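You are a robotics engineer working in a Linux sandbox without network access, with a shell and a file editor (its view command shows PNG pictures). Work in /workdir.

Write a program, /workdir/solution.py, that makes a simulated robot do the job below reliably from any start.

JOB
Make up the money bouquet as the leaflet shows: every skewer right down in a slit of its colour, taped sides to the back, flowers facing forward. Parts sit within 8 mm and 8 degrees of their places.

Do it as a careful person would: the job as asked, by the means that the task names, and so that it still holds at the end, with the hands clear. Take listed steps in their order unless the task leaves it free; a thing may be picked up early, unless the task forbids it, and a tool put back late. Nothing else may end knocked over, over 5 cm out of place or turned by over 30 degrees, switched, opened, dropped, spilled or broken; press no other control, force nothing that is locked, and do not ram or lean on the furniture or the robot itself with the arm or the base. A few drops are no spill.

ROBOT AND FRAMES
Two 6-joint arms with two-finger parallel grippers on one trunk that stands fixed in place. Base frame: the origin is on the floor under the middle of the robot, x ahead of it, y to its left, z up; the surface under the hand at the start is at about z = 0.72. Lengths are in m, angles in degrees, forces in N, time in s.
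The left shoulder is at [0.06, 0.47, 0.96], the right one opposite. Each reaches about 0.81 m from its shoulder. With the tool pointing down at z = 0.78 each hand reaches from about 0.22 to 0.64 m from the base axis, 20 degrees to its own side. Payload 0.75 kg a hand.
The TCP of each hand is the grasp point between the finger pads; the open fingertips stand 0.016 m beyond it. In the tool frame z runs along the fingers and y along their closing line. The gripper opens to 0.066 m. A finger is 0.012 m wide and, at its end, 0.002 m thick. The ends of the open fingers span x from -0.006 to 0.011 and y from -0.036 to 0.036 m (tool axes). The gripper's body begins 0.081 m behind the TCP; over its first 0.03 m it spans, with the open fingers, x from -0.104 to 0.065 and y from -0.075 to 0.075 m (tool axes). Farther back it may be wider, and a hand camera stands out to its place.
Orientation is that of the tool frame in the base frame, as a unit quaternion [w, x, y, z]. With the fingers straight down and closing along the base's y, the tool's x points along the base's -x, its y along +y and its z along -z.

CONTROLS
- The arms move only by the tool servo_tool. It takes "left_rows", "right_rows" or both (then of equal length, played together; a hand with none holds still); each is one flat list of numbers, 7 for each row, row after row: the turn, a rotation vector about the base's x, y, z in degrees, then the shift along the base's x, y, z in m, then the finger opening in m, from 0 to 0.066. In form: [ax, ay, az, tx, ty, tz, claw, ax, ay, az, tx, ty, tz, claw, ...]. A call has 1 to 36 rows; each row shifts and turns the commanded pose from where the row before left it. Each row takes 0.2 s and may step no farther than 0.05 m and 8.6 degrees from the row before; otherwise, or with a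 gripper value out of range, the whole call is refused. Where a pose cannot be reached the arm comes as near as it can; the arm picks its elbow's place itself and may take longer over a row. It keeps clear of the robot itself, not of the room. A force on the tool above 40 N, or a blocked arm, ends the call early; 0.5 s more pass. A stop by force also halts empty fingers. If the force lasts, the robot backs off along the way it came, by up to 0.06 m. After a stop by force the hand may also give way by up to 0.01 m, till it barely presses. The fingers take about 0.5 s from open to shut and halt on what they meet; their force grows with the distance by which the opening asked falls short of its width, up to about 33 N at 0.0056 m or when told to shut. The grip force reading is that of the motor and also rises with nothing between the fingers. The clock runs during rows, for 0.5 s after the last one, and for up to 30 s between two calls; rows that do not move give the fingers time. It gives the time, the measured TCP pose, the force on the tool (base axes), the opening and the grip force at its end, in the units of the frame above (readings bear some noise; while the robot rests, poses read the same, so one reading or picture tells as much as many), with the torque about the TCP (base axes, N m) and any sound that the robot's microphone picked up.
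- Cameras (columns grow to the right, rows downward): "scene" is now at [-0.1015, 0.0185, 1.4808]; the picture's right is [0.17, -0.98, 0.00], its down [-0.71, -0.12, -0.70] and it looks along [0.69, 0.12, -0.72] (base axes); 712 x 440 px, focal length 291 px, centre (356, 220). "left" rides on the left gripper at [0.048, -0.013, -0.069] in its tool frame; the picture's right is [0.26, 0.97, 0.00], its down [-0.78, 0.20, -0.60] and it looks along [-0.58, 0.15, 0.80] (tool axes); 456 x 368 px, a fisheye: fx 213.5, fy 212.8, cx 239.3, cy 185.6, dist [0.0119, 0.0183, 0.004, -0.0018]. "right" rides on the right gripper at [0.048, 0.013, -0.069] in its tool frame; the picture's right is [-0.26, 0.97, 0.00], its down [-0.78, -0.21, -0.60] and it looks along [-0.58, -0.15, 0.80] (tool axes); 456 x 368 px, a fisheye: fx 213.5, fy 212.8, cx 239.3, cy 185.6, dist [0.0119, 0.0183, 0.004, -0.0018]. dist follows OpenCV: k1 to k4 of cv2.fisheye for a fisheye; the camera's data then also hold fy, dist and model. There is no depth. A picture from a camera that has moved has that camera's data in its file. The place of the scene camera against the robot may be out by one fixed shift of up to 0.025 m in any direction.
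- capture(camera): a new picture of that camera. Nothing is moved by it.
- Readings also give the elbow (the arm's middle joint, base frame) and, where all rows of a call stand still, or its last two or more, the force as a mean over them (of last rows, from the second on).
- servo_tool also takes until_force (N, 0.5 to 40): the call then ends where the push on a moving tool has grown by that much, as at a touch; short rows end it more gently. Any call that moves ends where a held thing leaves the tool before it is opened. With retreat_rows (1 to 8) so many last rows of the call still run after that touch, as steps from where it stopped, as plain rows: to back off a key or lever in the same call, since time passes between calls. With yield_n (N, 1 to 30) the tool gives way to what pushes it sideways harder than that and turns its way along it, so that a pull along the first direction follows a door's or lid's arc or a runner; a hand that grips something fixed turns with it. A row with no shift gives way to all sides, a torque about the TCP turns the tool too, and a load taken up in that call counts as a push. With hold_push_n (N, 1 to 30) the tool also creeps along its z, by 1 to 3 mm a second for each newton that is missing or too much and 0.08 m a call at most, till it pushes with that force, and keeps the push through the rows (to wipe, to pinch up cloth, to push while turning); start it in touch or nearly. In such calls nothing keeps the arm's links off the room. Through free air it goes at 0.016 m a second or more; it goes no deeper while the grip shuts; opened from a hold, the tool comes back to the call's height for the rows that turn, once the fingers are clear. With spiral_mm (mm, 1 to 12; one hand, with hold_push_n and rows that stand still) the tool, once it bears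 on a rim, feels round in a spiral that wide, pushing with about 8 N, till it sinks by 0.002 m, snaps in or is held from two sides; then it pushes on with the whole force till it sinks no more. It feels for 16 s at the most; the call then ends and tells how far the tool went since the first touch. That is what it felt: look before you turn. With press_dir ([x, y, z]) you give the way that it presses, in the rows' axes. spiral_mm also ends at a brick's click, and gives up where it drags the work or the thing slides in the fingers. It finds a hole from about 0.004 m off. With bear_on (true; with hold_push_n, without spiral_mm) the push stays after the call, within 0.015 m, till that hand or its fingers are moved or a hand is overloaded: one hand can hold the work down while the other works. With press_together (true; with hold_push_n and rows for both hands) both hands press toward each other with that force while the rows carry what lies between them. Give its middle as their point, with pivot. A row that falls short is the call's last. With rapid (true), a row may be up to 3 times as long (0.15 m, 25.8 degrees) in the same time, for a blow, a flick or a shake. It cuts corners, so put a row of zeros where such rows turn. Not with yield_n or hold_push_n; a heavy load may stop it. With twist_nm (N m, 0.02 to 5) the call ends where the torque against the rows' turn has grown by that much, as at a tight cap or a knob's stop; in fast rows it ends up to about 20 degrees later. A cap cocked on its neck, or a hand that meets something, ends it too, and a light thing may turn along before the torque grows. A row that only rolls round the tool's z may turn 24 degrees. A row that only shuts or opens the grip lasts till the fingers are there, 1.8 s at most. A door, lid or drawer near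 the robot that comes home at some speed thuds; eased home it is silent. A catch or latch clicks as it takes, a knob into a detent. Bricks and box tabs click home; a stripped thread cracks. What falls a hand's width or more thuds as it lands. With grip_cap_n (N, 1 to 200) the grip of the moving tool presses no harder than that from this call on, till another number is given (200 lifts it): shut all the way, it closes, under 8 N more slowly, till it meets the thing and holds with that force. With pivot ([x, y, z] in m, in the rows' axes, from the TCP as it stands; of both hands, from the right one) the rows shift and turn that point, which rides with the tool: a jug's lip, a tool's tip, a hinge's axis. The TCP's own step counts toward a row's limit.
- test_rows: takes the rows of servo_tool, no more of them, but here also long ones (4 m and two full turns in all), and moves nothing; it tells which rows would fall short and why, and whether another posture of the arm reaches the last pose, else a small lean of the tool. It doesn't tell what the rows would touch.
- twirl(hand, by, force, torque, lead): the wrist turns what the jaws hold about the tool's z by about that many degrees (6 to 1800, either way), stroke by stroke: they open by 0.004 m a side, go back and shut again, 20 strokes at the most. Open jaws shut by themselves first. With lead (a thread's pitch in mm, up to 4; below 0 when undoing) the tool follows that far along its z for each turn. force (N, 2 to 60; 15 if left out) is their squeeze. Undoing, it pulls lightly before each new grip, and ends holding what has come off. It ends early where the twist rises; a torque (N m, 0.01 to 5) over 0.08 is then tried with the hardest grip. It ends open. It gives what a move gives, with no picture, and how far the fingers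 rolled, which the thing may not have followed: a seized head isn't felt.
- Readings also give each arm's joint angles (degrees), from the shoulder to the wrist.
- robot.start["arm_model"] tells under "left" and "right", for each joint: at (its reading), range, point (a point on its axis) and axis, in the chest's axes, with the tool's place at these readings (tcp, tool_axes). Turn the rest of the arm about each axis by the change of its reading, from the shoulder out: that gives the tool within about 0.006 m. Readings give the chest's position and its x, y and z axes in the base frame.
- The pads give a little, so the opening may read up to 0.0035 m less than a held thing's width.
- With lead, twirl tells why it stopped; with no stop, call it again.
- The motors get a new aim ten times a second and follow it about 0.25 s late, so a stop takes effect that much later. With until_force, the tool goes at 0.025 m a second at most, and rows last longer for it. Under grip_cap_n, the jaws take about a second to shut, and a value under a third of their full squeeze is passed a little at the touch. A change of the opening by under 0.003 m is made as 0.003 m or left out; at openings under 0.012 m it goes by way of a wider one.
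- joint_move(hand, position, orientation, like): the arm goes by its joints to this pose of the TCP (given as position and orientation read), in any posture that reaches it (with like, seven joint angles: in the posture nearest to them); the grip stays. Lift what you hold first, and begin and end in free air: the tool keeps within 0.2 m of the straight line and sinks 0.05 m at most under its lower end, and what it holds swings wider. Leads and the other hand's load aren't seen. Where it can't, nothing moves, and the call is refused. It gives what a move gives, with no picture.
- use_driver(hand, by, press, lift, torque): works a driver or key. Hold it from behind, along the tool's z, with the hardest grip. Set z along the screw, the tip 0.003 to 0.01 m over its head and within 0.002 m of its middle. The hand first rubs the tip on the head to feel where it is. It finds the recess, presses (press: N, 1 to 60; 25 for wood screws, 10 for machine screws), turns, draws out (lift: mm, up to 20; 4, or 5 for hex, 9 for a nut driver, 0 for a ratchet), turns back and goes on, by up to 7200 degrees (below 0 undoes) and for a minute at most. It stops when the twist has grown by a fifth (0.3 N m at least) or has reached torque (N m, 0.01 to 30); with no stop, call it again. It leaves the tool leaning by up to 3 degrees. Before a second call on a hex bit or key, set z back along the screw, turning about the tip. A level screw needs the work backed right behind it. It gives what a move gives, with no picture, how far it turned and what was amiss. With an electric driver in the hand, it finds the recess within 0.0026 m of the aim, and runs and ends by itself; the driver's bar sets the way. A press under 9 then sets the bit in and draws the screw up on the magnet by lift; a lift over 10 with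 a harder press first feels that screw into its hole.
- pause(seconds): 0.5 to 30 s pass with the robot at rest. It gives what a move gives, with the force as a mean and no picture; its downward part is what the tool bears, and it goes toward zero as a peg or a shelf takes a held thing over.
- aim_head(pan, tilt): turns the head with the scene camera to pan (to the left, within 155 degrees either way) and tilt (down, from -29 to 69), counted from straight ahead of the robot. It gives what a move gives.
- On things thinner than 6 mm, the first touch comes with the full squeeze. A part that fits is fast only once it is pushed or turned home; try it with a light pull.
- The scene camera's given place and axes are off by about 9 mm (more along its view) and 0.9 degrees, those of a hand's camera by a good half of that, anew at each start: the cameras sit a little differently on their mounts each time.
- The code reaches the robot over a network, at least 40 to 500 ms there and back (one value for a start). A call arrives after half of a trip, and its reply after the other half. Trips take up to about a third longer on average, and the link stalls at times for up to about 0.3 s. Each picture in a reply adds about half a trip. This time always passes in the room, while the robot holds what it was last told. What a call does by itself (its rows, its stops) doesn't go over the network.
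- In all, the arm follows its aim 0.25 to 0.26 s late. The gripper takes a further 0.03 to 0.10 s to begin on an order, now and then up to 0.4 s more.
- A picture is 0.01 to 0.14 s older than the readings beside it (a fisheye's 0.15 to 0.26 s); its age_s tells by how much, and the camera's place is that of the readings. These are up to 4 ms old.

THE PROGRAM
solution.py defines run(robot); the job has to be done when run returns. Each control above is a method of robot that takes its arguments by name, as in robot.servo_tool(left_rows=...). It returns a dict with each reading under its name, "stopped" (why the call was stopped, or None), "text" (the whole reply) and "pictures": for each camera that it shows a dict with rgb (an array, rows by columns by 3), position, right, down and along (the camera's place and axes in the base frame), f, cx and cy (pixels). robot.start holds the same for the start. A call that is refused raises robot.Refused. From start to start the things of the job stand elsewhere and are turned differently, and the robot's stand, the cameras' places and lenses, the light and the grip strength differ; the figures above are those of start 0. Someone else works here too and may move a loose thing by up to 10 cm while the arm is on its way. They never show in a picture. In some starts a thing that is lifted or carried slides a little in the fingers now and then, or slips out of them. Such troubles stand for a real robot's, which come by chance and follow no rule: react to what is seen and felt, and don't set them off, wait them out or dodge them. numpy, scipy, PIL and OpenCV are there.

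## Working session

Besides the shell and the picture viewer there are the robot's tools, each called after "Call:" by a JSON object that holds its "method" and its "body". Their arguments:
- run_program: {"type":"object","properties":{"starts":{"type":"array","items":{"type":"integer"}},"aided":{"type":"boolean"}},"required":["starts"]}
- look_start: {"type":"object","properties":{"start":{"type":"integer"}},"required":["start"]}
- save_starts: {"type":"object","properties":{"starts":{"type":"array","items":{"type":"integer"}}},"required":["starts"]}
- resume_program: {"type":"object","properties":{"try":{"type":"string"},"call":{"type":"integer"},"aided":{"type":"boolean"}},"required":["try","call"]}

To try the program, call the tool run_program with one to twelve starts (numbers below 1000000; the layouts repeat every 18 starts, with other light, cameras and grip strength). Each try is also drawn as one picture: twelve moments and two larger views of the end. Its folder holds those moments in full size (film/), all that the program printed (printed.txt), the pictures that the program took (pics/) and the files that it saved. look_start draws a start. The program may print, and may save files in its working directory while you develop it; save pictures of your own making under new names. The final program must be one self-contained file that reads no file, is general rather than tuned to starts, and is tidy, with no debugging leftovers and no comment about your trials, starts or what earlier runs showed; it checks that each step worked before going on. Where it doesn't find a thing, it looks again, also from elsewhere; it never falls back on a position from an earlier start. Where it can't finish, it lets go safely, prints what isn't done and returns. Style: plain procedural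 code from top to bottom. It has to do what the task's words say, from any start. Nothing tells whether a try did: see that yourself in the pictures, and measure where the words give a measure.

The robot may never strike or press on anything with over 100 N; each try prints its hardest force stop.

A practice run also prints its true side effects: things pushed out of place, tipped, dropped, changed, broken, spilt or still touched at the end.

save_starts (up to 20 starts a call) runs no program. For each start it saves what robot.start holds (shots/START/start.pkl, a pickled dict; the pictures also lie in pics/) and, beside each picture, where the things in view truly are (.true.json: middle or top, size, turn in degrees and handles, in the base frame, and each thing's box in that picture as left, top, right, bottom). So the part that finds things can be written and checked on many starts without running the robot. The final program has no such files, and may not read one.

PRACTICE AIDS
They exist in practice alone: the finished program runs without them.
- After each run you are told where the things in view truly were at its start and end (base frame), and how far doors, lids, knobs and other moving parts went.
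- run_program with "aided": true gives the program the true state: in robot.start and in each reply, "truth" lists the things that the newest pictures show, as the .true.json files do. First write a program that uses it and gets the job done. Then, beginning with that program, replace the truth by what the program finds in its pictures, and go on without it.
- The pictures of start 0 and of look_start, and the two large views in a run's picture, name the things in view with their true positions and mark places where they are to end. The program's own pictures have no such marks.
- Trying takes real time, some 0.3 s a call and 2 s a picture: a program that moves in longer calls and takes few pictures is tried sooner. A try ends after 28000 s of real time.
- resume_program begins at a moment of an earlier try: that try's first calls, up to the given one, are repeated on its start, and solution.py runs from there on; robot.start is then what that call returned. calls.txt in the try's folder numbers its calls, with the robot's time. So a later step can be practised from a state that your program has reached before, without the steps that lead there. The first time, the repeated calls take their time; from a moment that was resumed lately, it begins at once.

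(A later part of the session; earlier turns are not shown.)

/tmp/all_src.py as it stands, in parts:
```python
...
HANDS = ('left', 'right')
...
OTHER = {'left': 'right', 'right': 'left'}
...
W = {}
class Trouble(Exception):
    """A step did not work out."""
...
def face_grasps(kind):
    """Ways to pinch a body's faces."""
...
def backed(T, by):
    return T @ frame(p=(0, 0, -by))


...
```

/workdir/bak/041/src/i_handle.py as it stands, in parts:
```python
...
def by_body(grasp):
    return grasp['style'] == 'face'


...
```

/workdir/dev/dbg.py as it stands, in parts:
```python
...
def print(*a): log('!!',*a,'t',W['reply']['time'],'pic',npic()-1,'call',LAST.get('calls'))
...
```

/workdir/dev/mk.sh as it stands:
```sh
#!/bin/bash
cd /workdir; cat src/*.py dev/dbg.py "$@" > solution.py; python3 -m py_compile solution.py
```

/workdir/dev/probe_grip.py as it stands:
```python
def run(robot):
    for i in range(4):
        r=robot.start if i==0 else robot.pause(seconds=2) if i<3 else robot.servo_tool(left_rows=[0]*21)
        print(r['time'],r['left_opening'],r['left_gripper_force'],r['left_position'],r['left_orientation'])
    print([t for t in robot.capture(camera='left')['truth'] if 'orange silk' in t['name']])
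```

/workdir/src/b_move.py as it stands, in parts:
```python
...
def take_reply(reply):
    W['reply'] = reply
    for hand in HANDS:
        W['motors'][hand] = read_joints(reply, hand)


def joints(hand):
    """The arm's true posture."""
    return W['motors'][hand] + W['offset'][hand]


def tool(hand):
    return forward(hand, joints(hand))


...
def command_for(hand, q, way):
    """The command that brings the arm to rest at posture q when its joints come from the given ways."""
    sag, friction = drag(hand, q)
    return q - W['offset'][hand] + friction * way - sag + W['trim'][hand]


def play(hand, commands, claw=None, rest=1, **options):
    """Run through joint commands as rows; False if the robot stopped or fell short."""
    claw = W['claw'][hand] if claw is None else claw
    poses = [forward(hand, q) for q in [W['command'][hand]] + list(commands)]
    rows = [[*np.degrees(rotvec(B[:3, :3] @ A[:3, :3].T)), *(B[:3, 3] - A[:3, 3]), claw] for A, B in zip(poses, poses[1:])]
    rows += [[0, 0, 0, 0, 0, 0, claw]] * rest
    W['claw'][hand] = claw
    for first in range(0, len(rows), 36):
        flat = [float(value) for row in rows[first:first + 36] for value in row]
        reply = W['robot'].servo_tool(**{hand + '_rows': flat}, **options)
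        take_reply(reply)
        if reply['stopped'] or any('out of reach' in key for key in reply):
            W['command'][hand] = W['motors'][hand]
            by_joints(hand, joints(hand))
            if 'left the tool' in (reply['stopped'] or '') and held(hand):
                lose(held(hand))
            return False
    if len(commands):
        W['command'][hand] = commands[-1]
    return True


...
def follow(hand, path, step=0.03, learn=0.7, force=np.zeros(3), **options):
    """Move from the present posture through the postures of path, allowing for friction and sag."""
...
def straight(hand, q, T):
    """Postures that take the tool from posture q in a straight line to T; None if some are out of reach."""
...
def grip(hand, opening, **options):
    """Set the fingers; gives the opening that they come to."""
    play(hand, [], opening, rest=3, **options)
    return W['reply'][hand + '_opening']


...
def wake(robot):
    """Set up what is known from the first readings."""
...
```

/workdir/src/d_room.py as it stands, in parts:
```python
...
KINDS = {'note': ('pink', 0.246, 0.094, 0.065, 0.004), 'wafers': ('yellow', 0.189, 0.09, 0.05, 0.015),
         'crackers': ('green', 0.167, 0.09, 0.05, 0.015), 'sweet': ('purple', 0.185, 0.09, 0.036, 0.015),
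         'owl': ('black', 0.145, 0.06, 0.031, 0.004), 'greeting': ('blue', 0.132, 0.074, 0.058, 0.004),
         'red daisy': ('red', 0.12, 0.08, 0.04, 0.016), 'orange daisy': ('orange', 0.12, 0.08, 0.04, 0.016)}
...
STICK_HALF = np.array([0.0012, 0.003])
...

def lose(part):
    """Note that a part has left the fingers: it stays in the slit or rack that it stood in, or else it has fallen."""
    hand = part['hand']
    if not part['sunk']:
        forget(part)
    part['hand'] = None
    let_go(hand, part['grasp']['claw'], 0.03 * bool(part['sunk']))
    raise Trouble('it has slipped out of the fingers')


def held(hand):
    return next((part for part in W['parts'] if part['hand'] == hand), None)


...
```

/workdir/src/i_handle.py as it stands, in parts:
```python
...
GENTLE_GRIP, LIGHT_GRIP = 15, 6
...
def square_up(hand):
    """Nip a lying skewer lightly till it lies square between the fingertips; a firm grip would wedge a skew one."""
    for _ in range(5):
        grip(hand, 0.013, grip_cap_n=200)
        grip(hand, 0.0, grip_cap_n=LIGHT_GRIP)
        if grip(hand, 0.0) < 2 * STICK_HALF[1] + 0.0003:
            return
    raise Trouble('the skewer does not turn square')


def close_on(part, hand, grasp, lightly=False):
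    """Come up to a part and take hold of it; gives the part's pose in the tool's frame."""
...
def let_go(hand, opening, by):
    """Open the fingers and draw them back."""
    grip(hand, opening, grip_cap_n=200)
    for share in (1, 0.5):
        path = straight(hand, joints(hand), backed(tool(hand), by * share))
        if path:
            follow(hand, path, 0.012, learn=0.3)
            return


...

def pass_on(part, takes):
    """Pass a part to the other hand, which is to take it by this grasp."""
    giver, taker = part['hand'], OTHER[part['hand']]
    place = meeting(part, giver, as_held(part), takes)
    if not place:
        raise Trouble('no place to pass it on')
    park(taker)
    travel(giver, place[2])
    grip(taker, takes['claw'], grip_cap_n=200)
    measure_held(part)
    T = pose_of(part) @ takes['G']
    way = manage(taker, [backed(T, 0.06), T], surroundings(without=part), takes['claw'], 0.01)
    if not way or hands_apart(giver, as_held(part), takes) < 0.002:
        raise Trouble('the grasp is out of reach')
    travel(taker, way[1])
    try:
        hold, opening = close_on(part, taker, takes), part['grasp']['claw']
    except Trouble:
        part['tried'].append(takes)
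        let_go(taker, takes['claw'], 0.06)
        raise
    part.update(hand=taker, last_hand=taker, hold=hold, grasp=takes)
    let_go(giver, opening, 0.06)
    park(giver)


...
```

```bash
cd /workdir && grep -h -A14 "PICK.*'tips" runs/05[68]*/log.txt | grep -E "^  grip|PICK" | cut -c1-60 | tr '\n' ';' | sed 's/; PICK/\nPICK/g' | cut -c1-170
cat > solution.py <<'E'
def run(robot):
    def p(tag,r): print(tag,r['time'],r['left_opening'],r['left_gripper_force'],r['stopped'])
    p('start',robot.start); print(robot.start['text'][-160:])
    for cap in (200,200,199,100,40,25,200):
        p(cap,robot.servo_tool(left_rows=[0]*21,grip_cap_n=cap))
    print([t for t in robot.capture(camera='left')['truth'] if 'orange silk' in t['name']])
E
```

```text
 PICK red daisy ('right', 6.5, 'tips(s15,p-180,u<15,0>) > fa;  grip r 0.0034 9.5;  grip r 0.0034 9.9;  grip l 0.0146 13.8
PICK red daisy ('left', 8.0, 'tips(s63,p160,u<0,-18>) > edg;  grip l 0.0056 6.9;  grip l 0.0049 27.5;  grip r 0.0049 27.6;  grip l 0.0147 12.7
PICK orange daisy ('right', 9.8, 'tips(s55,p-35,u<10,0T>) >;  grip r 0.0056 5.8;  grip r 0.0049 27.8;  grip l 0.0049 28.2;  grip r 0.0147 13.7
PICK wafers ('left', 7.3, 'tips(s71,p160,u<0,18>) > edge(s1;  grip l 0.0002 0.7;  grip l 0.0002 1.6
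PICK wafers ('left', 7.5, 'tips(s71,p150,f<0,18>) > edge(s1;  grip l 0.0014 6.5;  grip l 0.0 24.1
PICK wafers ('left', 8.1, 'tips(s47,p140,u<0,18>) > edge(s1;  grip l 0.0007 2.6;  grip l 0.0007 3.0
PICK wafers ('left', 7.9, 'tips(s71,p160,u<0,18>) > edge(s1;  grip l 0.0 24.6;  grip l 0.0 23.7
PICK wafers ('left', 7.9, 'tips(s71,p150,f<0,18>) > edge(s1;  grip l 0.0 4.2;  grip l 0.0 4.8
PICK wafers ('left', 8.6, 'tips(s71,p150,f<0,18>) > edge(s1;  grip l 0.0017 4.6;  grip l 0.0 23.8
PICK wafers ('left', 8.9, 'tips(s71,p150,f<0,18>) > edge(s1;  grip l 0.0 24.3;  grip l 0.0 24.6
PICK wafers ('left', 8.8, 'tips(s71,p150,u<0,18>) > edge(s1;  grip l 0.0 9.5;  grip l 0.0 9.4
PICK wafers ('left', 9.0, 'tips(s71,p150,u<0,18>) > edge(s1;  grip l 0.0 3.9;  grip l 0.0 2.9
PICK wafers ('left', 6.4, 'tips(s47,p140,u<-15,0>) > edge(s;  grip l 0.0 0.0;  grip l 0.0 0.1
PICK wafers ('left', 9.5, 'tips(s71,p160,u<0,18>) > edge(s1;  grip l 0.0 24.0;  grip l 0.0 24.3
PICK wafers ('left', 9.5, 'tips(s71,p150,f<0,18>) > edge(s1;  grip l 0.0 4.5;  grip l 0.0 4.2
PICK wafers ('left', 10.0, 'tips(s71,p160,u<0,18>) > edge(s;  grip l 0.0 24.0;  grip l 0.0 23.8
PICK wafers ('left', 10.1, 'tips(s71,p150,f<0,18>) > edge(s;  grip l 0.0 4.5;  grip l 0.0 4.9
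PICK wafers ('left', 10.5, 'tips(s47,p140,u<-30,0>) > edge(;  grip l 0.0 24.7;  grip l 0.0 23.7
PICK crackers ('right', 2.1, 'face(s134,a45,u) > front(s68,;  grip r 0.0117 12.4
PICK orange daisy ('left', 5.9, 'tips(s15,p-180,u<0,0>) > f;  grip l 0.0036 12.7;  grip l 0.0036 12.9;  grip r 0.0148 14.6
PICK red daisy ('left', 8.5, 'tips(s63,p40,u<15,0T>) > edge;  grip l 0.0 20.6;  grip l 0.0 20.5
PICK red daisy ('left', 7.6, 'tips(s63,p40,u<0,0>) > edge(s;  grip l 0.0147 3.8;  grip l 0.0058 6.4;  grip l 0.0048 25.8;  grip r 0.0051 25.7;  grip l 0.0147 12.8
PICK red daisy ('left', 7.9, 'tips(s63,p160,u<0,-18>) > edg;  grip l 0.0057 6.3;  grip l 0.0051 24.7;  grip r 0.0051 25.0;  grip l 0.0146 14.9
PICK orange daisy ('right', 9.5, 'tips(s51,p-35,u<10,0T>) >;  grip r 0.0054 6.2;  grip r 0.0051 25.5;  grip l 0.0051 24.8;  grip r 0.0149 14.4
PICK orange daisy ('left', 6.0, 'tips(s47,p170,u<0,0>) > fa;  grip l 0.0054 7.8;  grip l 0.0047 32.1;  grip r 0.0148 15.5;
```

Call:
{"method": "resume_program", "body": {"try": "059_start211", "call": 1292, "aided": true}}

```text
start 211: the program ran to its end; ended at 3036 s after 8 calls; force stops 0; side effects: mb orange is still touched; picture: runs/065_start211/film.png
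truly, at the start (base frame, m): banknote on a skewer middle [0.292, 0.255, 0.849], turned -90.0 degrees; banknote on a skewer middle [0.352, 0.3, 0.849], turned -90.0 degrees; banknote on a skewer middle [0.412, 0.255, 0.849], turned -90.0 degrees; banknote on a skewer middle [0.472, 0.3, 0.849], turned -90.0 degrees; banknote on a skewer middle [0.532, 0.255, 0.849], turned -90.0 degrees; yellow wafers on a skewer middle [0.527, -0.205, 0.82], turned -90.0 degrees; green crackers on a skewer middle [0.488, -0.28, 0.809], turned -90.0 degrees; purple sweet on a skewer middle [0.447, -0.205, 0.818], turned -90.0 degrees; blue greeting on a skewer middle [0.415, -0.28, 0.792], turned -90.0 degrees; black owl on a skewer middle [0.374, -0.205, 0.798], turned -90.0 degrees; red silk daisy middle [0.293, -0.092, 0.728], turned -179.0 degrees; orange silk daisy middle [0.365, -0.302, 0.751], turned 116.0 degrees; wrapped foot with marked slits middle [0.485, 0.02, 0.868], turned -90.0 degrees; pink thank-you topper middle [0.376, 0.456, 0.78], turned -90.0 degrees; bouquet leaflet middle [0.736, 0.02, 1.069], turned -90.0 degrees; purple sweet carton middle [0.27, 0.46, 0.755], turned -90.0 degrees
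truly, at the end (base frame, m): banknote on a skewer middle [0.492, 0.018, 0.885], turned -90.0 degrees; banknote on a skewer middle [0.484, 0.065, 0.881], turned -87.0 degrees; banknote on a skewer middle [0.484, -0.027, 0.881], turned -93.0 degrees; banknote on a skewer middle [0.475, 0.108, 0.872], turned -83.0 degrees; banknote on a skewer middle [0.475, -0.069, 0.872], turned -97.0 degrees; yellow wafers on a skewer middle [0.431, 0.018, 0.859], turned -90.0 degrees; green crackers on a skewer middle [0.431, 0.076, 0.843], turned -90.0 degrees; purple sweet on a skewer middle [0.431, -0.039, 0.852], turned -90.0 degrees; black owl on a skewer middle [0.402, -0.008, 0.833], turned -86.0 degrees; orange silk daisy middle [0.272, 0.012, 0.728], turned 101.0 degrees; wrapped foot with marked slits middle [0.486, 0.02, 0.868], turned -90.0 degrees; purple sweet carton middle [0.27, 0.46, 0.755], turned -90.0 degrees
start 3024.5 0.0062 3.6 None
z of: [60.0, -280.0]
chest position: [-0.0002, -0.0001, 0.96]
chest axes: [[1.0, 0.0, 0.0001], [0.0, 1.0, 0.0], [-0.0001, 0.0, 1.0]]
head pan, tilt: [0.0, 48.1]
200 3026.0 0.0062 4.1 None
200 3027.5 0.0062 4.0 None
199 3029.0 0.0062 4.1 None
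100 3030.5 0.0062 4.0 None
40 3032.1 0.0062 3.7 None
25 3033.6 0.0052 28.9 None
200 3035.1 0.0052 28.7 None
[{'name': 'orange silk daisy', 'centre': [0.272, 0.012, 0.728], 'size': [0.04, 0.016, 0.12], 'yaw': 101.0, 'tilt': 90, 'foot_top_z': [0.712, 0.744]}]
```

```bash
cd /workdir && cp solution.py dev/probe_grip.py; cp bak/solution_059.py solution.py
```

```text
(no output)
```

```bash
cd /workdir && cat > solution.py <<'E'
def run(robot):
    def g(w,**k):
        r=robot.servo_tool(left_rows=([0]*6+[w])*3,**k); return '%s:%.1f/%.0f%s'%(k.get('grip_cap_n','-'),r['left_opening']*1000,r['left_gripper_force'],'!' if r['stopped'] else '')
    print(*[g(0,grip_cap_n=c) for c in (15,200,200)])
    for seq in ((200,200),(15,200),(200,),(15,200),(200,),(18,200),(200,),(15,200),(200,15,200),(200,),(12,200)):
        print(g(0.013,grip_cap_n=200),g(0,grip_cap_n=6),g(0),*[g(0,grip_cap_n=c) for c in seq])
    print(*[g(0,grip_cap_n=c) for c in (6,3,1,200,15,200,6,3,1,15,200)])
E
```

```text
(no output)
```

Call:
{"method": "resume_program", "body": {"try": "059_start211", "call": 1292}}

```text
start 211: the program ran to its end; ended at 3133 s after 66 calls; force stops 0; side effects: mb orange is still touched; picture: runs/066_start211/film.png
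truly, at the start (base frame, m): banknote on a skewer middle [0.292, 0.255, 0.849], turned -90.0 degrees; banknote on a skewer middle [0.352, 0.3, 0.849], turned -90.0 degrees; banknote on a skewer middle [0.412, 0.255, 0.849], turned -90.0 degrees; banknote on a skewer middle [0.472, 0.3, 0.849], turned -90.0 degrees; banknote on a skewer middle [0.532, 0.255, 0.849], turned -90.0 degrees; yellow wafers on a skewer middle [0.527, -0.205, 0.82], turned -90.0 degrees; green crackers on a skewer middle [0.488, -0.28, 0.809], turned -90.0 degrees; purple sweet on a skewer middle [0.447, -0.205, 0.818], turned -90.0 degrees; blue greeting on a skewer middle [0.415, -0.28, 0.792], turned -90.0 degrees; black owl on a skewer middle [0.374, -0.205, 0.798], turned -90.0 degrees; red silk daisy middle [0.293, -0.092, 0.728], turned -179.0 degrees; orange silk daisy middle [0.365, -0.302, 0.751], turned 116.0 degrees; wrapped foot with marked slits middle [0.485, 0.02, 0.868], turned -90.0 degrees; pink thank-you topper middle [0.376, 0.456, 0.78], turned -90.0 degrees; bouquet leaflet middle [0.736, 0.02, 1.069], turned -90.0 degrees; purple sweet carton middle [0.27, 0.46, 0.755], turned -90.0 degrees
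truly, at the end (base frame, m): banknote on a skewer middle [0.492, 0.018, 0.885], turned -90.0 degrees; banknote on a skewer middle [0.484, 0.065, 0.881], turned -87.0 degrees; banknote on a skewer middle [0.484, -0.027, 0.881], turned -93.0 degrees; banknote on a skewer middle [0.475, 0.108, 0.872], turned -83.0 degrees; banknote on a skewer middle [0.475, -0.069, 0.872], turned -97.0 degrees; yellow wafers on a skewer middle [0.431, 0.018, 0.859], turned -90.0 degrees; green crackers on a skewer middle [0.431, 0.076, 0.843], turned -90.0 degrees; purple sweet on a skewer middle [0.431, -0.039, 0.852], turned -90.0 degrees; black owl on a skewer middle [0.402, -0.008, 0.833], turned -86.0 degrees; orange silk daisy middle [0.271, 0.013, 0.728], turned 101.0 degrees; wrapped foot with marked slits middle [0.486, 0.02, 0.868], turned -90.0 degrees; purple sweet carton middle [0.27, 0.46, 0.755], turned -90.0 degrees
15:5.6/17 200:5.2/33 200:5.2/33
200:13.2/0 6:6.0/6 -:6.0/6 200:6.0/5 200:6.0/5
200:13.0/0 6:6.0/8 -:6.0/7 15:5.6/15 200:5.2/33
200:13.2/0 6:5.8/8 -:5.8/8 200:5.2/33
200:13.2/0 6:6.0/7 -:6.0/8 15:5.6/16 200:5.2/33
200:13.2/0 6:6.0/8 -:6.0/7 200:5.2/34
200:13.2/0 6:6.0/4 -:6.0/5 18:5.6/18 200:5.2/33
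200:13.2/0 6:6.0/4 -:6.0/4 200:6.0/4
200:13.2/0 6:6.0/8 -:6.0/8 15:5.6/16 200:5.2/33
200:13.2/0 6:6.0/8 -:6.0/8 200:5.2/33 15:5.6/17 200:5.2/33
200:13.2/0 6:6.0/8 -:6.0/8 200:5.2/33
200:13.2/0 6:5.8/8 -:5.8/8 12:5.6/13 200:5.2/33
6:5.8/8 3:6.0/4 1:6.2/4 200:5.2/33 15:5.6/17 200:5.2/33 6:5.8/8 3:6.0/4 1:6.2/4 15:5.6/14 200:5.2/33
```

```bash
cd /workdir && cp solution.py dev/probe_grip.py; cp bak/solution_059.py solution.py
```

```text
(no output)
```

```bash
cd /workdir && mkdir -p bak/059 && cp -r src bak/059/ && python3 - <<'E'
def sub(f,a,b):
    s=open(f).read(); assert s.count(a)==1,(f,a,s.count(a)); open(f,'w').write(s.replace(a,b))
sub('src/b_move.py',"""            if 'left the tool' in (reply['stopped'] or '') and held(hand):
                lose(held(hand))
""","""            if 'left the tool' in (reply['stopped'] or ''):
                check_hold(OTHER[hand] if OTHER[hand] + ' hand' in reply['stopped'] else hand)
""")
sub('src/d_room.py','''def lose(part):
    """Note that a part has left the fingers: it stays in the slit or rack that it stood in, or else it has fallen."""
    hand = part['hand']
    if not part['sunk']:
''','''def check_hold(hand):
    """See to a part on which the fingers lost their grip. Unless they catch it again, it stays in its slit or has fallen."""
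    take_reply(W['robot'].pause(seconds=1))
    part = held(hand)
    if not part or W['reply'][hand + '_opening'] > 0.0015:
        return
    if not part['sunk']:
''')
sub('src/i_handle.py','''        if grip(hand, 0.0) < 2 * STICK_HALF[1] + 0.0003:
            return
''','''        if grip(hand, 0.0) < 2 * STICK_HALF[1] + 0.0003:
            # A light grip is sure to firm up only by way of a gentle one.
            grip(hand, 0.0, grip_cap_n=GENTLE_GRIP)
            return
''')
sub('src/i_handle.py','''    """Open the fingers and draw them back."""
    grip(hand, opening, grip_cap_n=200)
    for share in (1, 0.5):
        path = straight(hand, joints(hand), backed(tool(hand), by * share))
        if path:
            follow(hand, path, 0.012, learn=0.3)
            return
''','''    """Open the fingers and draw them back, whatever becomes of the part."""
    try:
        grip(hand, opening, grip_cap_n=200)
    finally:
        for share in (1, 0.5):
            path = straight(hand, joints(hand), backed(tool(hand), by * share))
            if path:
                follow(hand, path, 0.012, learn=0.3)
                break
''')
sub('src/i_handle.py','''def pass_on(part, takes):
''','''def give_way(part, takes):
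    """Ease the giver's grip till the taker's pads have turned the part square; a skew one would fall out between them."""
    giver, width = part['hand'], KINDS[part['kind']][4] if by_body(takes) else 2 * STICK_HALF[1]
    for force in (LIGHT_GRIP, 3, 1, 1, GENTLE_GRIP):
        if W['reply'][OTHER[giver] + '_opening'] < width + 0.0005:
            return
        grip(giver, 0.0, grip_cap_n=force)
    raise Trouble('it sits askew between the fingers')


def pass_on(part, takes):
''')
sub('src/i_handle.py','''        hold, opening = close_on(part, taker, takes), part['grasp']['claw']
''','''        hold, opening = close_on(part, taker, takes), part['grasp']['claw']
        give_way(part, takes)
''')
E
grep -n "lose(" src/*.py; sed -n 96,139p src/b_move.py; grep -n "^def wake" -A14 src/*.py | cut -d- -f3-
cat > dev/y8.py <<'E'
def experiment(robot):
    """the new hand-over steps from a replayed moment at which the right hand stands round the flower"""
    wake(robot); W['claw']={'left':0.0,'right':0.038}
    for h in HANDS: W['command'][h]=command_for(h,joints(h),0)
    takes=face_grasps('orange daisy')[0]
    part=dict(kind='orange daisy',hand='left',hold=np.eye(4),grasp=dict(style='tips',claw=0.022),sunk=0,slit=None,tried=[],pose=np.eye(4)); W['parts']=[part]
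    def p(tag): r=W['reply']; builtins.print(tag,r['left_opening'],r['left_gripper_force'],r['right_opening'],r['right_gripper_force'],r['right_position'],r['stopped'],r.get('sound'))
    grip('right',0.0,grip_cap_n=GENTLE_GRIP); grip('right',0.0); p('shut')
    try: give_way(part,takes)
    except Trouble as t: builtins.print(t); return
    p('eased'); part.update(hand='right',grasp=takes)
    let_go('left',0.022,0.06); p('let go')
    for dz in (0.02,-0.02): take_reply(robot.servo_tool(right_rows=[0,0,0,0,0,dz/2,0]*2+[0]*14)); p('moved')
    builtins.print([t['centre'] for t in robot.capture(camera='right')['truth'] if 'orange silk' in t['name']])
E
bash dev/mk.sh dev/y8.py
```

```text
        way = np.where(abs(b - a) > 2e-4, np.sign(b - a), way)
        commands.append(command_for(hand, b, way) + lead_for(hand, b, force))
    if not play(hand, divide(hand, [W['command'][hand]] + commands, 0.042)[1:], **options):
        return False
    W['way'][hand] = way
    W['trim'][hand] = np.clip(W['trim'][hand] + learn * (path[-1] - joints(hand)), -0.035, 0.035)
    return True


def straight(hand, q, T):
    """Postures that take the tool from posture q in a straight line to T; None if some are out of reach."""
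    start = forward(hand, q)
    d = gap(start, T)
    count = int(max(norm(d[3:]) / 0.01, norm(d[:3]) / 0.06)) + 1
    path = [posture(hand, start @ nudge(d * (k + 1) / count), np.sign(q[4]), 0.07) for k in range(count)]
    if any(p is None for p in path) or abs(np.diff([q] + path, axis=0)).max() > 0.6:
        return None
    return path


def glide(hand, T, step=0.012, **options):
    path = straight(hand, joints(hand), T)
    if path is None:
        raise Trouble('out of reach')
    return follow(hand, path, step, **options)


def creep(hand, step, point=(0, 0, 0), twist=(0, 0, 0)):
    """Shift the command by a small step and turn it about a point of the tool, both in the base's axes."""
    old, way = W['command'][hand], W['way'][hand]
    C = forward(hand, old)
    R = nudge([*twist, 0, 0, 0])[:3, :3] @ C[:3, :3]
    new = solve(hand, frame(R, apply(C, point) + step - R @ point), np.sign(old[4]))
    if new is None or abs(new - old).max() > 0.5:
        raise Trouble('out of reach')
    if abs(new[1] - old[1]) > 0.0008:
        # The shoulder follows a change of direction only once the command has crossed its friction.
        back = np.sign(new[1] - old[1]) - way[1]
        new[1] += 0.85 * back * drag(hand, new)[1][1]
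        way[1] += back
    if not play(hand, divide(hand, [old, new], 0.005)[1:], rest=0):
        raise Trouble('the hand met something')


src/b_move.py:197:def wake(robot):
    """Set up what is known from the first readings."""
    W.update(robot=robot, views=[], parts=[], racks=[], unexplored=[], last_seen={}, shadows={}, motors={})
    W.update(whites={hand: [] for hand in HANDS}, bound_for={hand: [] for hand in HANDS})
    take_reply(robot.start)
    W['claw'] = {hand: 0.066 for hand in HANDS}
    for key in ('offset', 'mount_error', 'trim', 'way'):
        W[key] = {hand: np.zeros(6) for hand in HANDS}
    W['command'] = {hand: command_for(hand, joints(hand), 0) for hand in HANDS}
    W['mount'] = {hand: inverse(tool(hand)) @ given_camera(robot.start['pictures'][hand]) for hand in HANDS}
```

Call:
{"method": "resume_program", "body": {"try": "059_start211", "call": 1310, "aided": true}}

```text
start 211: the program ran to its end; ended at 3066 s after 0 calls; force stops 0; side effects: mb orange is still touched; picture: runs/067_start211/film.png
truly, at the start (base frame, m): banknote on a skewer middle [0.292, 0.255, 0.849], turned -90.0 degrees; banknote on a skewer middle [0.352, 0.3, 0.849], turned -90.0 degrees; banknote on a skewer middle [0.412, 0.255, 0.849], turned -90.0 degrees; banknote on a skewer middle [0.472, 0.3, 0.849], turned -90.0 degrees; banknote on a skewer middle [0.532, 0.255, 0.849], turned -90.0 degrees; yellow wafers on a skewer middle [0.527, -0.205, 0.82], turned -90.0 degrees; green crackers on a skewer middle [0.488, -0.28, 0.809], turned -90.0 degrees; purple sweet on a skewer middle [0.447, -0.205, 0.818], turned -90.0 degrees; blue greeting on a skewer middle [0.415, -0.28, 0.792], turned -90.0 degrees; black owl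 on a skewer middle [0.374, -0.205, 0.798], turned -90.0 degrees; red silk daisy middle [0.293, -0.092, 0.728], turned -179.0 degrees; orange silk daisy middle [0.365, -0.302, 0.751], turned 116.0 degrees; wrapped foot with marked slits middle [0.485, 0.02, 0.868], turned -90.0 degrees; pink thank-you topper middle [0.376, 0.456, 0.78], turned -90.0 degrees; bouquet leaflet middle [0.736, 0.02, 1.069], turned -90.0 degrees; purple sweet carton middle [0.27, 0.46, 0.755], turned -90.0 degrees
truly, at the end (base frame, m): banknote on a skewer middle [0.492, 0.018, 0.885], turned -90.0 degrees; banknote on a skewer middle [0.484, 0.065, 0.881], turned -87.0 degrees; banknote on a skewer middle [0.484, -0.027, 0.881], turned -93.0 degrees; banknote on a skewer middle [0.475, 0.108, 0.872], turned -83.0 degrees; banknote on a skewer middle [0.475, -0.069, 0.872], turned -97.0 degrees; yellow wafers on a skewer middle [0.431, 0.018, 0.859], turned -90.0 degrees; green crackers on a skewer middle [0.431, 0.076, 0.843], turned -90.0 degrees; purple sweet on a skewer middle [0.431, -0.039, 0.852], turned -90.0 degrees; blue greeting on a skewer middle [0.403, 0.036, 0.828], turned -92.0 degrees; black owl on a skewer middle [0.402, -0.008, 0.833], turned -86.0 degrees; red silk daisy middle [0.403, 0.074, 0.816], turned -101.0 degrees; orange silk daisy middle [0.367, -0.152, 0.9], turned -119.0 degrees; wrapped foot with marked slits middle [0.486, 0.02, 0.868], turned -90.0 degrees; bouquet leaflet middle [0.736, 0.02, 1.069], turned -90.0 degrees
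```

Call:
{"method": "resume_program", "body": {"try": "059_start211", "call": 1457, "aided": true}}

```text
start 211: the program ran to its end; ended at 3456 s after 0 calls; force stops 0; side effects: mb orange is still touched; picture: runs/068_start211/film.png
truly, at the start (base frame, m): banknote on a skewer middle [0.292, 0.255, 0.849], turned -90.0 degrees; banknote on a skewer middle [0.352, 0.3, 0.849], turned -90.0 degrees; banknote on a skewer middle [0.412, 0.255, 0.849], turned -90.0 degrees; banknote on a skewer middle [0.472, 0.3, 0.849], turned -90.0 degrees; banknote on a skewer middle [0.532, 0.255, 0.849], turned -90.0 degrees; yellow wafers on a skewer middle [0.527, -0.205, 0.82], turned -90.0 degrees; green crackers on a skewer middle [0.488, -0.28, 0.809], turned -90.0 degrees; purple sweet on a skewer middle [0.447, -0.205, 0.818], turned -90.0 degrees; blue greeting on a skewer middle [0.415, -0.28, 0.792], turned -90.0 degrees; black owl on a skewer middle [0.374, -0.205, 0.798], turned -90.0 degrees; red silk daisy middle [0.293, -0.092, 0.728], turned -179.0 degrees; orange silk daisy middle [0.365, -0.302, 0.751], turned 116.0 degrees; wrapped foot with marked slits middle [0.485, 0.02, 0.868], turned -90.0 degrees; pink thank-you topper middle [0.376, 0.456, 0.78], turned -90.0 degrees; bouquet leaflet middle [0.736, 0.02, 1.069], turned -90.0 degrees; purple sweet carton middle [0.27, 0.46, 0.755], turned -90.0 degrees
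truly, at the end (base frame, m): banknote on a skewer middle [0.492, 0.018, 0.885], turned -90.0 degrees; banknote on a skewer middle [0.484, 0.065, 0.881], turned -87.0 degrees; banknote on a skewer middle [0.484, -0.027, 0.881], turned -93.0 degrees; banknote on a skewer middle [0.475, 0.108, 0.872], turned -83.0 degrees; banknote on a skewer middle [0.475, -0.069, 0.872], turned -97.0 degrees; yellow wafers on a skewer middle [0.431, 0.018, 0.859], turned -90.0 degrees; green crackers on a skewer middle [0.431, 0.076, 0.843], turned -90.0 degrees; purple sweet on a skewer middle [0.431, -0.039, 0.852], turned -90.0 degrees; blue greeting on a skewer middle [0.403, 0.036, 0.828], turned -92.0 degrees; black owl on a skewer middle [0.402, -0.008, 0.833], turned -86.0 degrees; red silk daisy middle [0.403, 0.074, 0.816], turned -101.0 degrees; orange silk daisy middle [0.314, -0.032, 0.9], turned 0.0 degrees; wrapped foot with marked slits middle [0.486, 0.02, 0.868], turned -90.0 degrees; bouquet leaflet middle [0.736, 0.02, 1.069], turned -90.0 degrees
```

Call:
{"method": "resume_program", "body": {"try": "059_start211", "call": 1584, "aided": true}}

```text
start 211: the program ran to its end; ended at 3768 s after 0 calls; force stops 0; side effects: mb orange is still touched; picture: runs/069_start211/film.png
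truly, at the start (base frame, m): banknote on a skewer middle [0.292, 0.255, 0.849], turned -90.0 degrees; banknote on a skewer middle [0.352, 0.3, 0.849], turned -90.0 degrees; banknote on a skewer middle [0.412, 0.255, 0.849], turned -90.0 degrees; banknote on a skewer middle [0.472, 0.3, 0.849], turned -90.0 degrees; banknote on a skewer middle [0.532, 0.255, 0.849], turned -90.0 degrees; yellow wafers on a skewer middle [0.527, -0.205, 0.82], turned -90.0 degrees; green crackers on a skewer middle [0.488, -0.28, 0.809], turned -90.0 degrees; purple sweet on a skewer middle [0.447, -0.205, 0.818], turned -90.0 degrees; blue greeting on a skewer middle [0.415, -0.28, 0.792], turned -90.0 degrees; black owl on a skewer middle [0.374, -0.205, 0.798], turned -90.0 degrees; red silk daisy middle [0.293, -0.092, 0.728], turned -179.0 degrees; orange silk daisy middle [0.365, -0.302, 0.751], turned 116.0 degrees; wrapped foot with marked slits middle [0.485, 0.02, 0.868], turned -90.0 degrees; pink thank-you topper middle [0.376, 0.456, 0.78], turned -90.0 degrees; bouquet leaflet middle [0.736, 0.02, 1.069], turned -90.0 degrees; purple sweet carton middle [0.27, 0.46, 0.755], turned -90.0 degrees
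truly, at the end (base frame, m): banknote on a skewer middle [0.492, 0.018, 0.885], turned -90.0 degrees; banknote on a skewer middle [0.484, 0.065, 0.881], turned -87.0 degrees; banknote on a skewer middle [0.484, -0.027, 0.881], turned -93.0 degrees; banknote on a skewer middle [0.475, 0.108, 0.872], turned -83.0 degrees; banknote on a skewer middle [0.474, -0.069, 0.872], turned -97.0 degrees; yellow wafers on a skewer middle [0.431, 0.018, 0.859], turned -90.0 degrees; green crackers on a skewer middle [0.431, 0.076, 0.843], turned -90.0 degrees; purple sweet on a skewer middle [0.43, -0.039, 0.852], turned -90.0 degrees; blue greeting on a skewer middle [0.403, 0.036, 0.828], turned -92.0 degrees; black owl on a skewer middle [0.402, -0.007, 0.833], turned -86.0 degrees; red silk daisy middle [0.403, 0.075, 0.816], turned -101.0 degrees; orange silk daisy middle [0.322, 0.13, 0.894], turned -173.0 degrees; wrapped foot with marked slits middle [0.486, 0.02, 0.868], turned -90.0 degrees; pink thank-you topper middle [0.376, 0.456, 0.78], turned -90.0 degrees; purple sweet carton middle [0.27, 0.46, 0.755], turned -90.0 degrees; purple sweet carton middle [0.27, 0.53, 0.755], turned -90.0 degrees
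```

```bash
cd /workdir && cp bak/solution_059.py solution.py; tail -n 8 runs/06[789]_start211/log.txt | cut -c1-200
```

```text
==> runs/067_start211/log.txt <==
    wake(robot); W['claw']={'left':0.0,'right':0.038}
    ~~~~^^^^^^^
  File "solution.py", line 406, in wake
    W['mount'] = {hand: inverse(tool(hand)) @ given_camera(robot.start['pictures'][hand]) for hand in HANDS}
                                                           ~~~~~~~~~~~~~~~~~~~~~~~^^^^^^
KeyError: 'left'

CHECK 0 end t 3065.4 real 0 cpu 1 pic 0

==> runs/068_start211/log.txt <==
    wake(robot); W['claw']={'left':0.0,'right':0.038}
    ~~~~^^^^^^^
  File "solution.py", line 406, in wake
    W['mount'] = {hand: inverse(tool(hand)) @ given_camera(robot.start['pictures'][hand]) for hand in HANDS}
                                                           ~~~~~~~~~~~~~~~~~~~~~~~^^^^^^
KeyError: 'left'

CHECK 0 end t 3456.3 real 221 cpu 1 pic 0

==> runs/069_start211/log.txt <==
    wake(robot); W['claw']={'left':0.0,'right':0.038}
    ~~~~^^^^^^^
  File "solution.py", line 406, in wake
    W['mount'] = {hand: inverse(tool(hand)) @ given_camera(robot.start['pictures'][hand]) for hand in HANDS}
                                                           ~~~~~~~~~~~~~~~~~~~~~~~^^^^^^
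KeyError: 'left'

CHECK 0 end t 3767.3 real 163 cpu 1 pic 0
```

```bash
cd /workdir && python3 - <<'E'
s=open('dev/y8.py').read()
s=s.replace("    wake(robot); W['claw']","    robot.start['pictures']={h:robot.capture(camera=h)['pictures'][h] for h in HANDS}\n    wake(robot); W['claw']")
open('dev/y8.py','w').write(s)
E
bash dev/mk.sh dev/y8.py
```

```text
(no output)
```

Call:
{"method": "resume_program", "body": {"try": "059_start211", "call": 1310}}

```text
start 211: the program ran to its end; ended at 3087 s after 14 calls; force stops 0; side effects: mb orange is still touched; picture: runs/070_start211/film.png
truly, at the start (base frame, m): banknote on a skewer middle [0.292, 0.255, 0.849], turned -90.0 degrees; banknote on a skewer middle [0.352, 0.3, 0.849], turned -90.0 degrees; banknote on a skewer middle [0.412, 0.255, 0.849], turned -90.0 degrees; banknote on a skewer middle [0.472, 0.3, 0.849], turned -90.0 degrees; banknote on a skewer middle [0.532, 0.255, 0.849], turned -90.0 degrees; yellow wafers on a skewer middle [0.527, -0.205, 0.82], turned -90.0 degrees; green crackers on a skewer middle [0.488, -0.28, 0.809], turned -90.0 degrees; purple sweet on a skewer middle [0.447, -0.205, 0.818], turned -90.0 degrees; blue greeting on a skewer middle [0.415, -0.28, 0.792], turned -90.0 degrees; black owl on a skewer middle [0.374, -0.205, 0.798], turned -90.0 degrees; red silk daisy middle [0.293, -0.092, 0.728], turned -179.0 degrees; orange silk daisy middle [0.365, -0.302, 0.751], turned 116.0 degrees; wrapped foot with marked slits middle [0.485, 0.02, 0.868], turned -90.0 degrees; pink thank-you topper middle [0.376, 0.456, 0.78], turned -90.0 degrees; bouquet leaflet middle [0.736, 0.02, 1.069], turned -90.0 degrees; purple sweet carton middle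 [0.27, 0.46, 0.755], turned -90.0 degrees
truly, at the end (base frame, m): banknote on a skewer middle [0.492, 0.018, 0.885], turned -90.0 degrees; banknote on a skewer middle [0.484, 0.065, 0.881], turned -87.0 degrees; banknote on a skewer middle [0.484, -0.027, 0.881], turned -93.0 degrees; banknote on a skewer middle [0.475, 0.108, 0.872], turned -83.0 degrees; banknote on a skewer middle [0.475, -0.069, 0.872], turned -97.0 degrees; yellow wafers on a skewer middle [0.431, 0.018, 0.859], turned -90.0 degrees; green crackers on a skewer middle [0.431, 0.076, 0.843], turned -90.0 degrees; purple sweet on a skewer middle [0.431, -0.039, 0.852], turned -90.0 degrees; blue greeting on a skewer middle [0.403, 0.036, 0.828], turned -92.0 degrees; black owl on a skewer middle [0.402, -0.008, 0.833], turned -86.0 degrees; red silk daisy middle [0.403, 0.074, 0.816], turned -101.0 degrees; orange silk daisy middle [0.368, -0.15, 0.907], turned -143.0 degrees; wrapped foot with marked slits middle [0.486, 0.02, 0.868], turned -90.0 degrees; bouquet leaflet middle [0.736, 0.02, 1.069], turned -90.0 degrees
shut 0.0062 3.8 0.0212 16.2 [0.3757, -0.1772, 0.9224] None None
eased 0.006 1.1 0.0146 15.6 [0.3756, -0.1771, 0.9224] None None
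let go 0.022 0.0 0.0146 15.2 [0.3756, -0.1771, 0.9224] None None
moved 0.022 0.1 0.0146 15.2 [0.3746, -0.1778, 0.9347] None None
moved 0.022 0.1 0.0146 15.7 [0.377, -0.1768, 0.927] None None
```

```bash
cd /workdir && tail -n 12 runs/070_start211/log.txt | cut -c1-200
```

```text
  grip r 0.0212 16.2
STOPPED 3075.5 servo_tool stopped in row 3 (right hand): the held thing left the tool; the commanded pose is now the measured one [] call 7
Traceback (most recent call last):
  File "solution.py", line 2516, in run
    try: experiment(Spy(robot))
         ~~~~~~~~~~^^^^^^^^^^^^
  File "solution.py", line 2603, in experiment
    builtins.print([t['centre'] for t in robot.capture(camera='right')['truth'] if 'orange silk' in t['name']])
                                         ~~~~~~~~~~~~~~~~~~~~~~~~~~~~~^^^^^^^^^
KeyError: 'truth'

CHECK 14 end t 3086.0 real 16 cpu 1 pic 0
```

```bash
cd /workdir && sed -i '/truth/d; /for dz in/d' dev/y8.py && bash dev/mk.sh dev/y8.py
```

```text
(no output)
```

Call:
{"method": "resume_program", "body": {"try": "059_start211", "call": 1457}}

```text
start 211: the program ran to its end; ended at 3470 s after 9 calls; force stops 0; side effects: mb orange is still touched; picture: runs/071_start211/film.png
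truly, at the start (base frame, m): banknote on a skewer middle [0.292, 0.255, 0.849], turned -90.0 degrees; banknote on a skewer middle [0.352, 0.3, 0.849], turned -90.0 degrees; banknote on a skewer middle [0.412, 0.255, 0.849], turned -90.0 degrees; banknote on a skewer middle [0.472, 0.3, 0.849], turned -90.0 degrees; banknote on a skewer middle [0.532, 0.255, 0.849], turned -90.0 degrees; yellow wafers on a skewer middle [0.527, -0.205, 0.82], turned -90.0 degrees; green crackers on a skewer middle [0.488, -0.28, 0.809], turned -90.0 degrees; purple sweet on a skewer middle [0.447, -0.205, 0.818], turned -90.0 degrees; blue greeting on a skewer middle [0.415, -0.28, 0.792], turned -90.0 degrees; black owl on a skewer middle [0.374, -0.205, 0.798], turned -90.0 degrees; red silk daisy middle [0.293, -0.092, 0.728], turned -179.0 degrees; orange silk daisy middle [0.365, -0.302, 0.751], turned 116.0 degrees; wrapped foot with marked slits middle [0.485, 0.02, 0.868], turned -90.0 degrees; pink thank-you topper middle [0.376, 0.456, 0.78], turned -90.0 degrees; bouquet leaflet middle [0.736, 0.02, 1.069], turned -90.0 degrees; purple sweet carton middle [0.27, 0.46, 0.755], turned -90.0 degrees
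truly, at the end (base frame, m): banknote on a skewer middle [0.492, 0.018, 0.885], turned -90.0 degrees; banknote on a skewer middle [0.484, 0.065, 0.881], turned -87.0 degrees; banknote on a skewer middle [0.484, -0.027, 0.881], turned -93.0 degrees; banknote on a skewer middle [0.475, 0.108, 0.872], turned -83.0 degrees; banknote on a skewer middle [0.475, -0.069, 0.872], turned -97.0 degrees; yellow wafers on a skewer middle [0.431, 0.018, 0.859], turned -90.0 degrees; green crackers on a skewer middle [0.431, 0.076, 0.843], turned -90.0 degrees; purple sweet on a skewer middle [0.431, -0.039, 0.852], turned -90.0 degrees; blue greeting on a skewer middle [0.403, 0.036, 0.828], turned -92.0 degrees; black owl on a skewer middle [0.402, -0.008, 0.833], turned -86.0 degrees; red silk daisy middle [0.403, 0.074, 0.816], turned -101.0 degrees; orange silk daisy middle [0.313, -0.031, 0.897], turned -11.0 degrees; wrapped foot with marked slits middle [0.486, 0.02, 0.868], turned -90.0 degrees; bouquet leaflet middle [0.736, 0.02, 1.069], turned -90.0 degrees; pink thank-you topper middle [0.376, 0.456, 0.78], turned -90.0 degrees
shut 0.0052 33.2 0.0212 15.6 [0.2893, -0.071, 0.8991] None None
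eased 0.0056 7.4 0.0148 15.4 [0.2889, -0.0711, 0.8988] None None
let go 0.0216 0.1 0.0148 15.2 [0.2889, -0.0711, 0.8989] None None
```

Call:
{"method": "resume_program", "body": {"try": "059_start211", "call": 1584}}

```text
start 211: the program ran to its end; ended at 3778 s after 7 calls; force stops 0; side effects: mb orange is still touched; picture: runs/072_start211/film.png
truly, at the start (base frame, m): banknote on a skewer middle [0.292, 0.255, 0.849], turned -90.0 degrees; banknote on a skewer middle [0.352, 0.3, 0.849], turned -90.0 degrees; banknote on a skewer middle [0.412, 0.255, 0.849], turned -90.0 degrees; banknote on a skewer middle [0.472, 0.3, 0.849], turned -90.0 degrees; banknote on a skewer middle [0.532, 0.255, 0.849], turned -90.0 degrees; yellow wafers on a skewer middle [0.527, -0.205, 0.82], turned -90.0 degrees; green crackers on a skewer middle [0.488, -0.28, 0.809], turned -90.0 degrees; purple sweet on a skewer middle [0.447, -0.205, 0.818], turned -90.0 degrees; blue greeting on a skewer middle [0.415, -0.28, 0.792], turned -90.0 degrees; black owl on a skewer middle [0.374, -0.205, 0.798], turned -90.0 degrees; red silk daisy middle [0.293, -0.092, 0.728], turned -179.0 degrees; orange silk daisy middle [0.365, -0.302, 0.751], turned 116.0 degrees; wrapped foot with marked slits middle [0.485, 0.02, 0.868], turned -90.0 degrees; pink thank-you topper middle [0.376, 0.456, 0.78], turned -90.0 degrees; bouquet leaflet middle [0.736, 0.02, 1.069], turned -90.0 degrees; purple sweet carton middle [0.27, 0.46, 0.755], turned -90.0 degrees
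truly, at the end (base frame, m): banknote on a skewer middle [0.492, 0.018, 0.885], turned -90.0 degrees; banknote on a skewer middle [0.484, 0.065, 0.881], turned -87.0 degrees; banknote on a skewer middle [0.484, -0.027, 0.881], turned -93.0 degrees; banknote on a skewer middle [0.475, 0.108, 0.872], turned -83.0 degrees; banknote on a skewer middle [0.474, -0.069, 0.872], turned -97.0 degrees; yellow wafers on a skewer middle [0.431, 0.018, 0.859], turned -90.0 degrees; green crackers on a skewer middle [0.431, 0.076, 0.843], turned -90.0 degrees; purple sweet on a skewer middle [0.43, -0.039, 0.852], turned -90.0 degrees; blue greeting on a skewer middle [0.403, 0.036, 0.828], turned -92.0 degrees; black owl on a skewer middle [0.402, -0.007, 0.833], turned -86.0 degrees; red silk daisy middle [0.403, 0.075, 0.816], turned -101.0 degrees; orange silk daisy middle [0.326, 0.132, 0.894], turned 167.0 degrees; wrapped foot with marked slits middle [0.486, 0.02, 0.868], turned -90.0 degrees; pink thank-you topper middle [0.376, 0.456, 0.78], turned -90.0 degrees; purple sweet carton middle [0.27, 0.46, 0.755], turned -90.0 degrees; purple sweet carton middle [0.27, 0.53, 0.755], turned -90.0 degrees
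shut 0.0052 33.2 0.0198 12.5 [0.3228, 0.1167, 0.9324] None None
eased 0.0056 7.3 0.015 12.7 [0.3232, 0.1174, 0.9325] None None
let go 0.0216 0.1 0.0148 16.2 [0.3231, 0.1172, 0.932] None None
```

```bash
cd /workdir && cat src/*.py > solution.py && python3 dev/static.py; diff bak/solution_059.py solution.py; df -h . | tail -1; cat dev/keep.sh
```

```text
unused top ['run'] dups []
lines 2472 longest 139
[]
251,252c251,252
<             if 'left the tool' in (reply['stopped'] or '') and held(hand):
<                 lose(held(hand))
---
>             if 'left the tool' in (reply['stopped'] or ''):
>                 check_hold(OTHER[hand] if OTHER[hand] + ' hand' in reply['stopped'] else hand)
653,655c653,658
< def lose(part):
<     """Note that a part has left the fingers: it stays in the slit or rack that it stood in, or else it has fallen."""
<     hand = part['hand']
---
> def check_hold(hand):
>     """See to a part on which the fingers lost their grip. Unless they catch it again, it stays in its slit or has fallen."""
>     take_reply(W['robot'].pause(seconds=1))
>     part = held(hand)
>     if not part or W['reply'][hand + '_opening'] > 0.0015:
>         return
2035a2039,2040
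>             # A light grip is sure to firm up only by way of a gentle one.
>             grip(hand, 0.0, grip_cap_n=GENTLE_GRIP)
2065,2071c2070,2078
<     """Open the fingers and draw them back."""
<     grip(hand, opening, grip_cap_n=200)
<     for share in (1, 0.5):
<         path = straight(hand, joints(hand), backed(tool(hand), by * share))
<         if path:
<             follow(hand, path, 0.012, learn=0.3)
<             return
---
>     """Open the fingers and draw them back, whatever becomes of the part."""
>     try:
>         grip(hand, opening, grip_cap_n=200)
>     finally:
>         for share in (1, 0.5):
>             path = straight(hand, joints(hand), backed(tool(hand), by * share))
>             if path:
>                 follow(hand, path, 0.012, learn=0.3)
>                 break
2150a2158,2167
> def give_way(part, takes):
>     """Ease the giver's grip till the taker's pads have turned the part square; a skew one would fall out between them."""
>     giver, width = part['hand'], KINDS[part['kind']][4] if by_body(takes) else 2 * STICK_HALF[1]
>     for force in (LIGHT_GRIP, 3, 1, 1, GENTLE_GRIP):
>         if W['reply'][OTHER[giver] + '_opening'] < width + 0.0005:
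>             return
>         grip(giver, 0.0, grip_cap_n=force)
>     raise Trouble('it sits askew between the fingers')
> 
> 
2167a2185
>         give_way(part, takes)
/dev/vda        252G   17G   65G  21% /
#!/bin/bash
cd /workdir; for r in runs/$1*; do n=$(basename $r); mkdir -p keep/$n; cp -n $r/pics/*.png $r/pics/*.json keep/$n/ 2>/dev/null; done; du -sh keep
```

```bash
cd /workdir && cp solution.py bak/solution_073.py && mkdir -p bak/073 && cp -r src bak/073/ && python3 -m py_compile solution.py && echo ok
```

```text
ok
```

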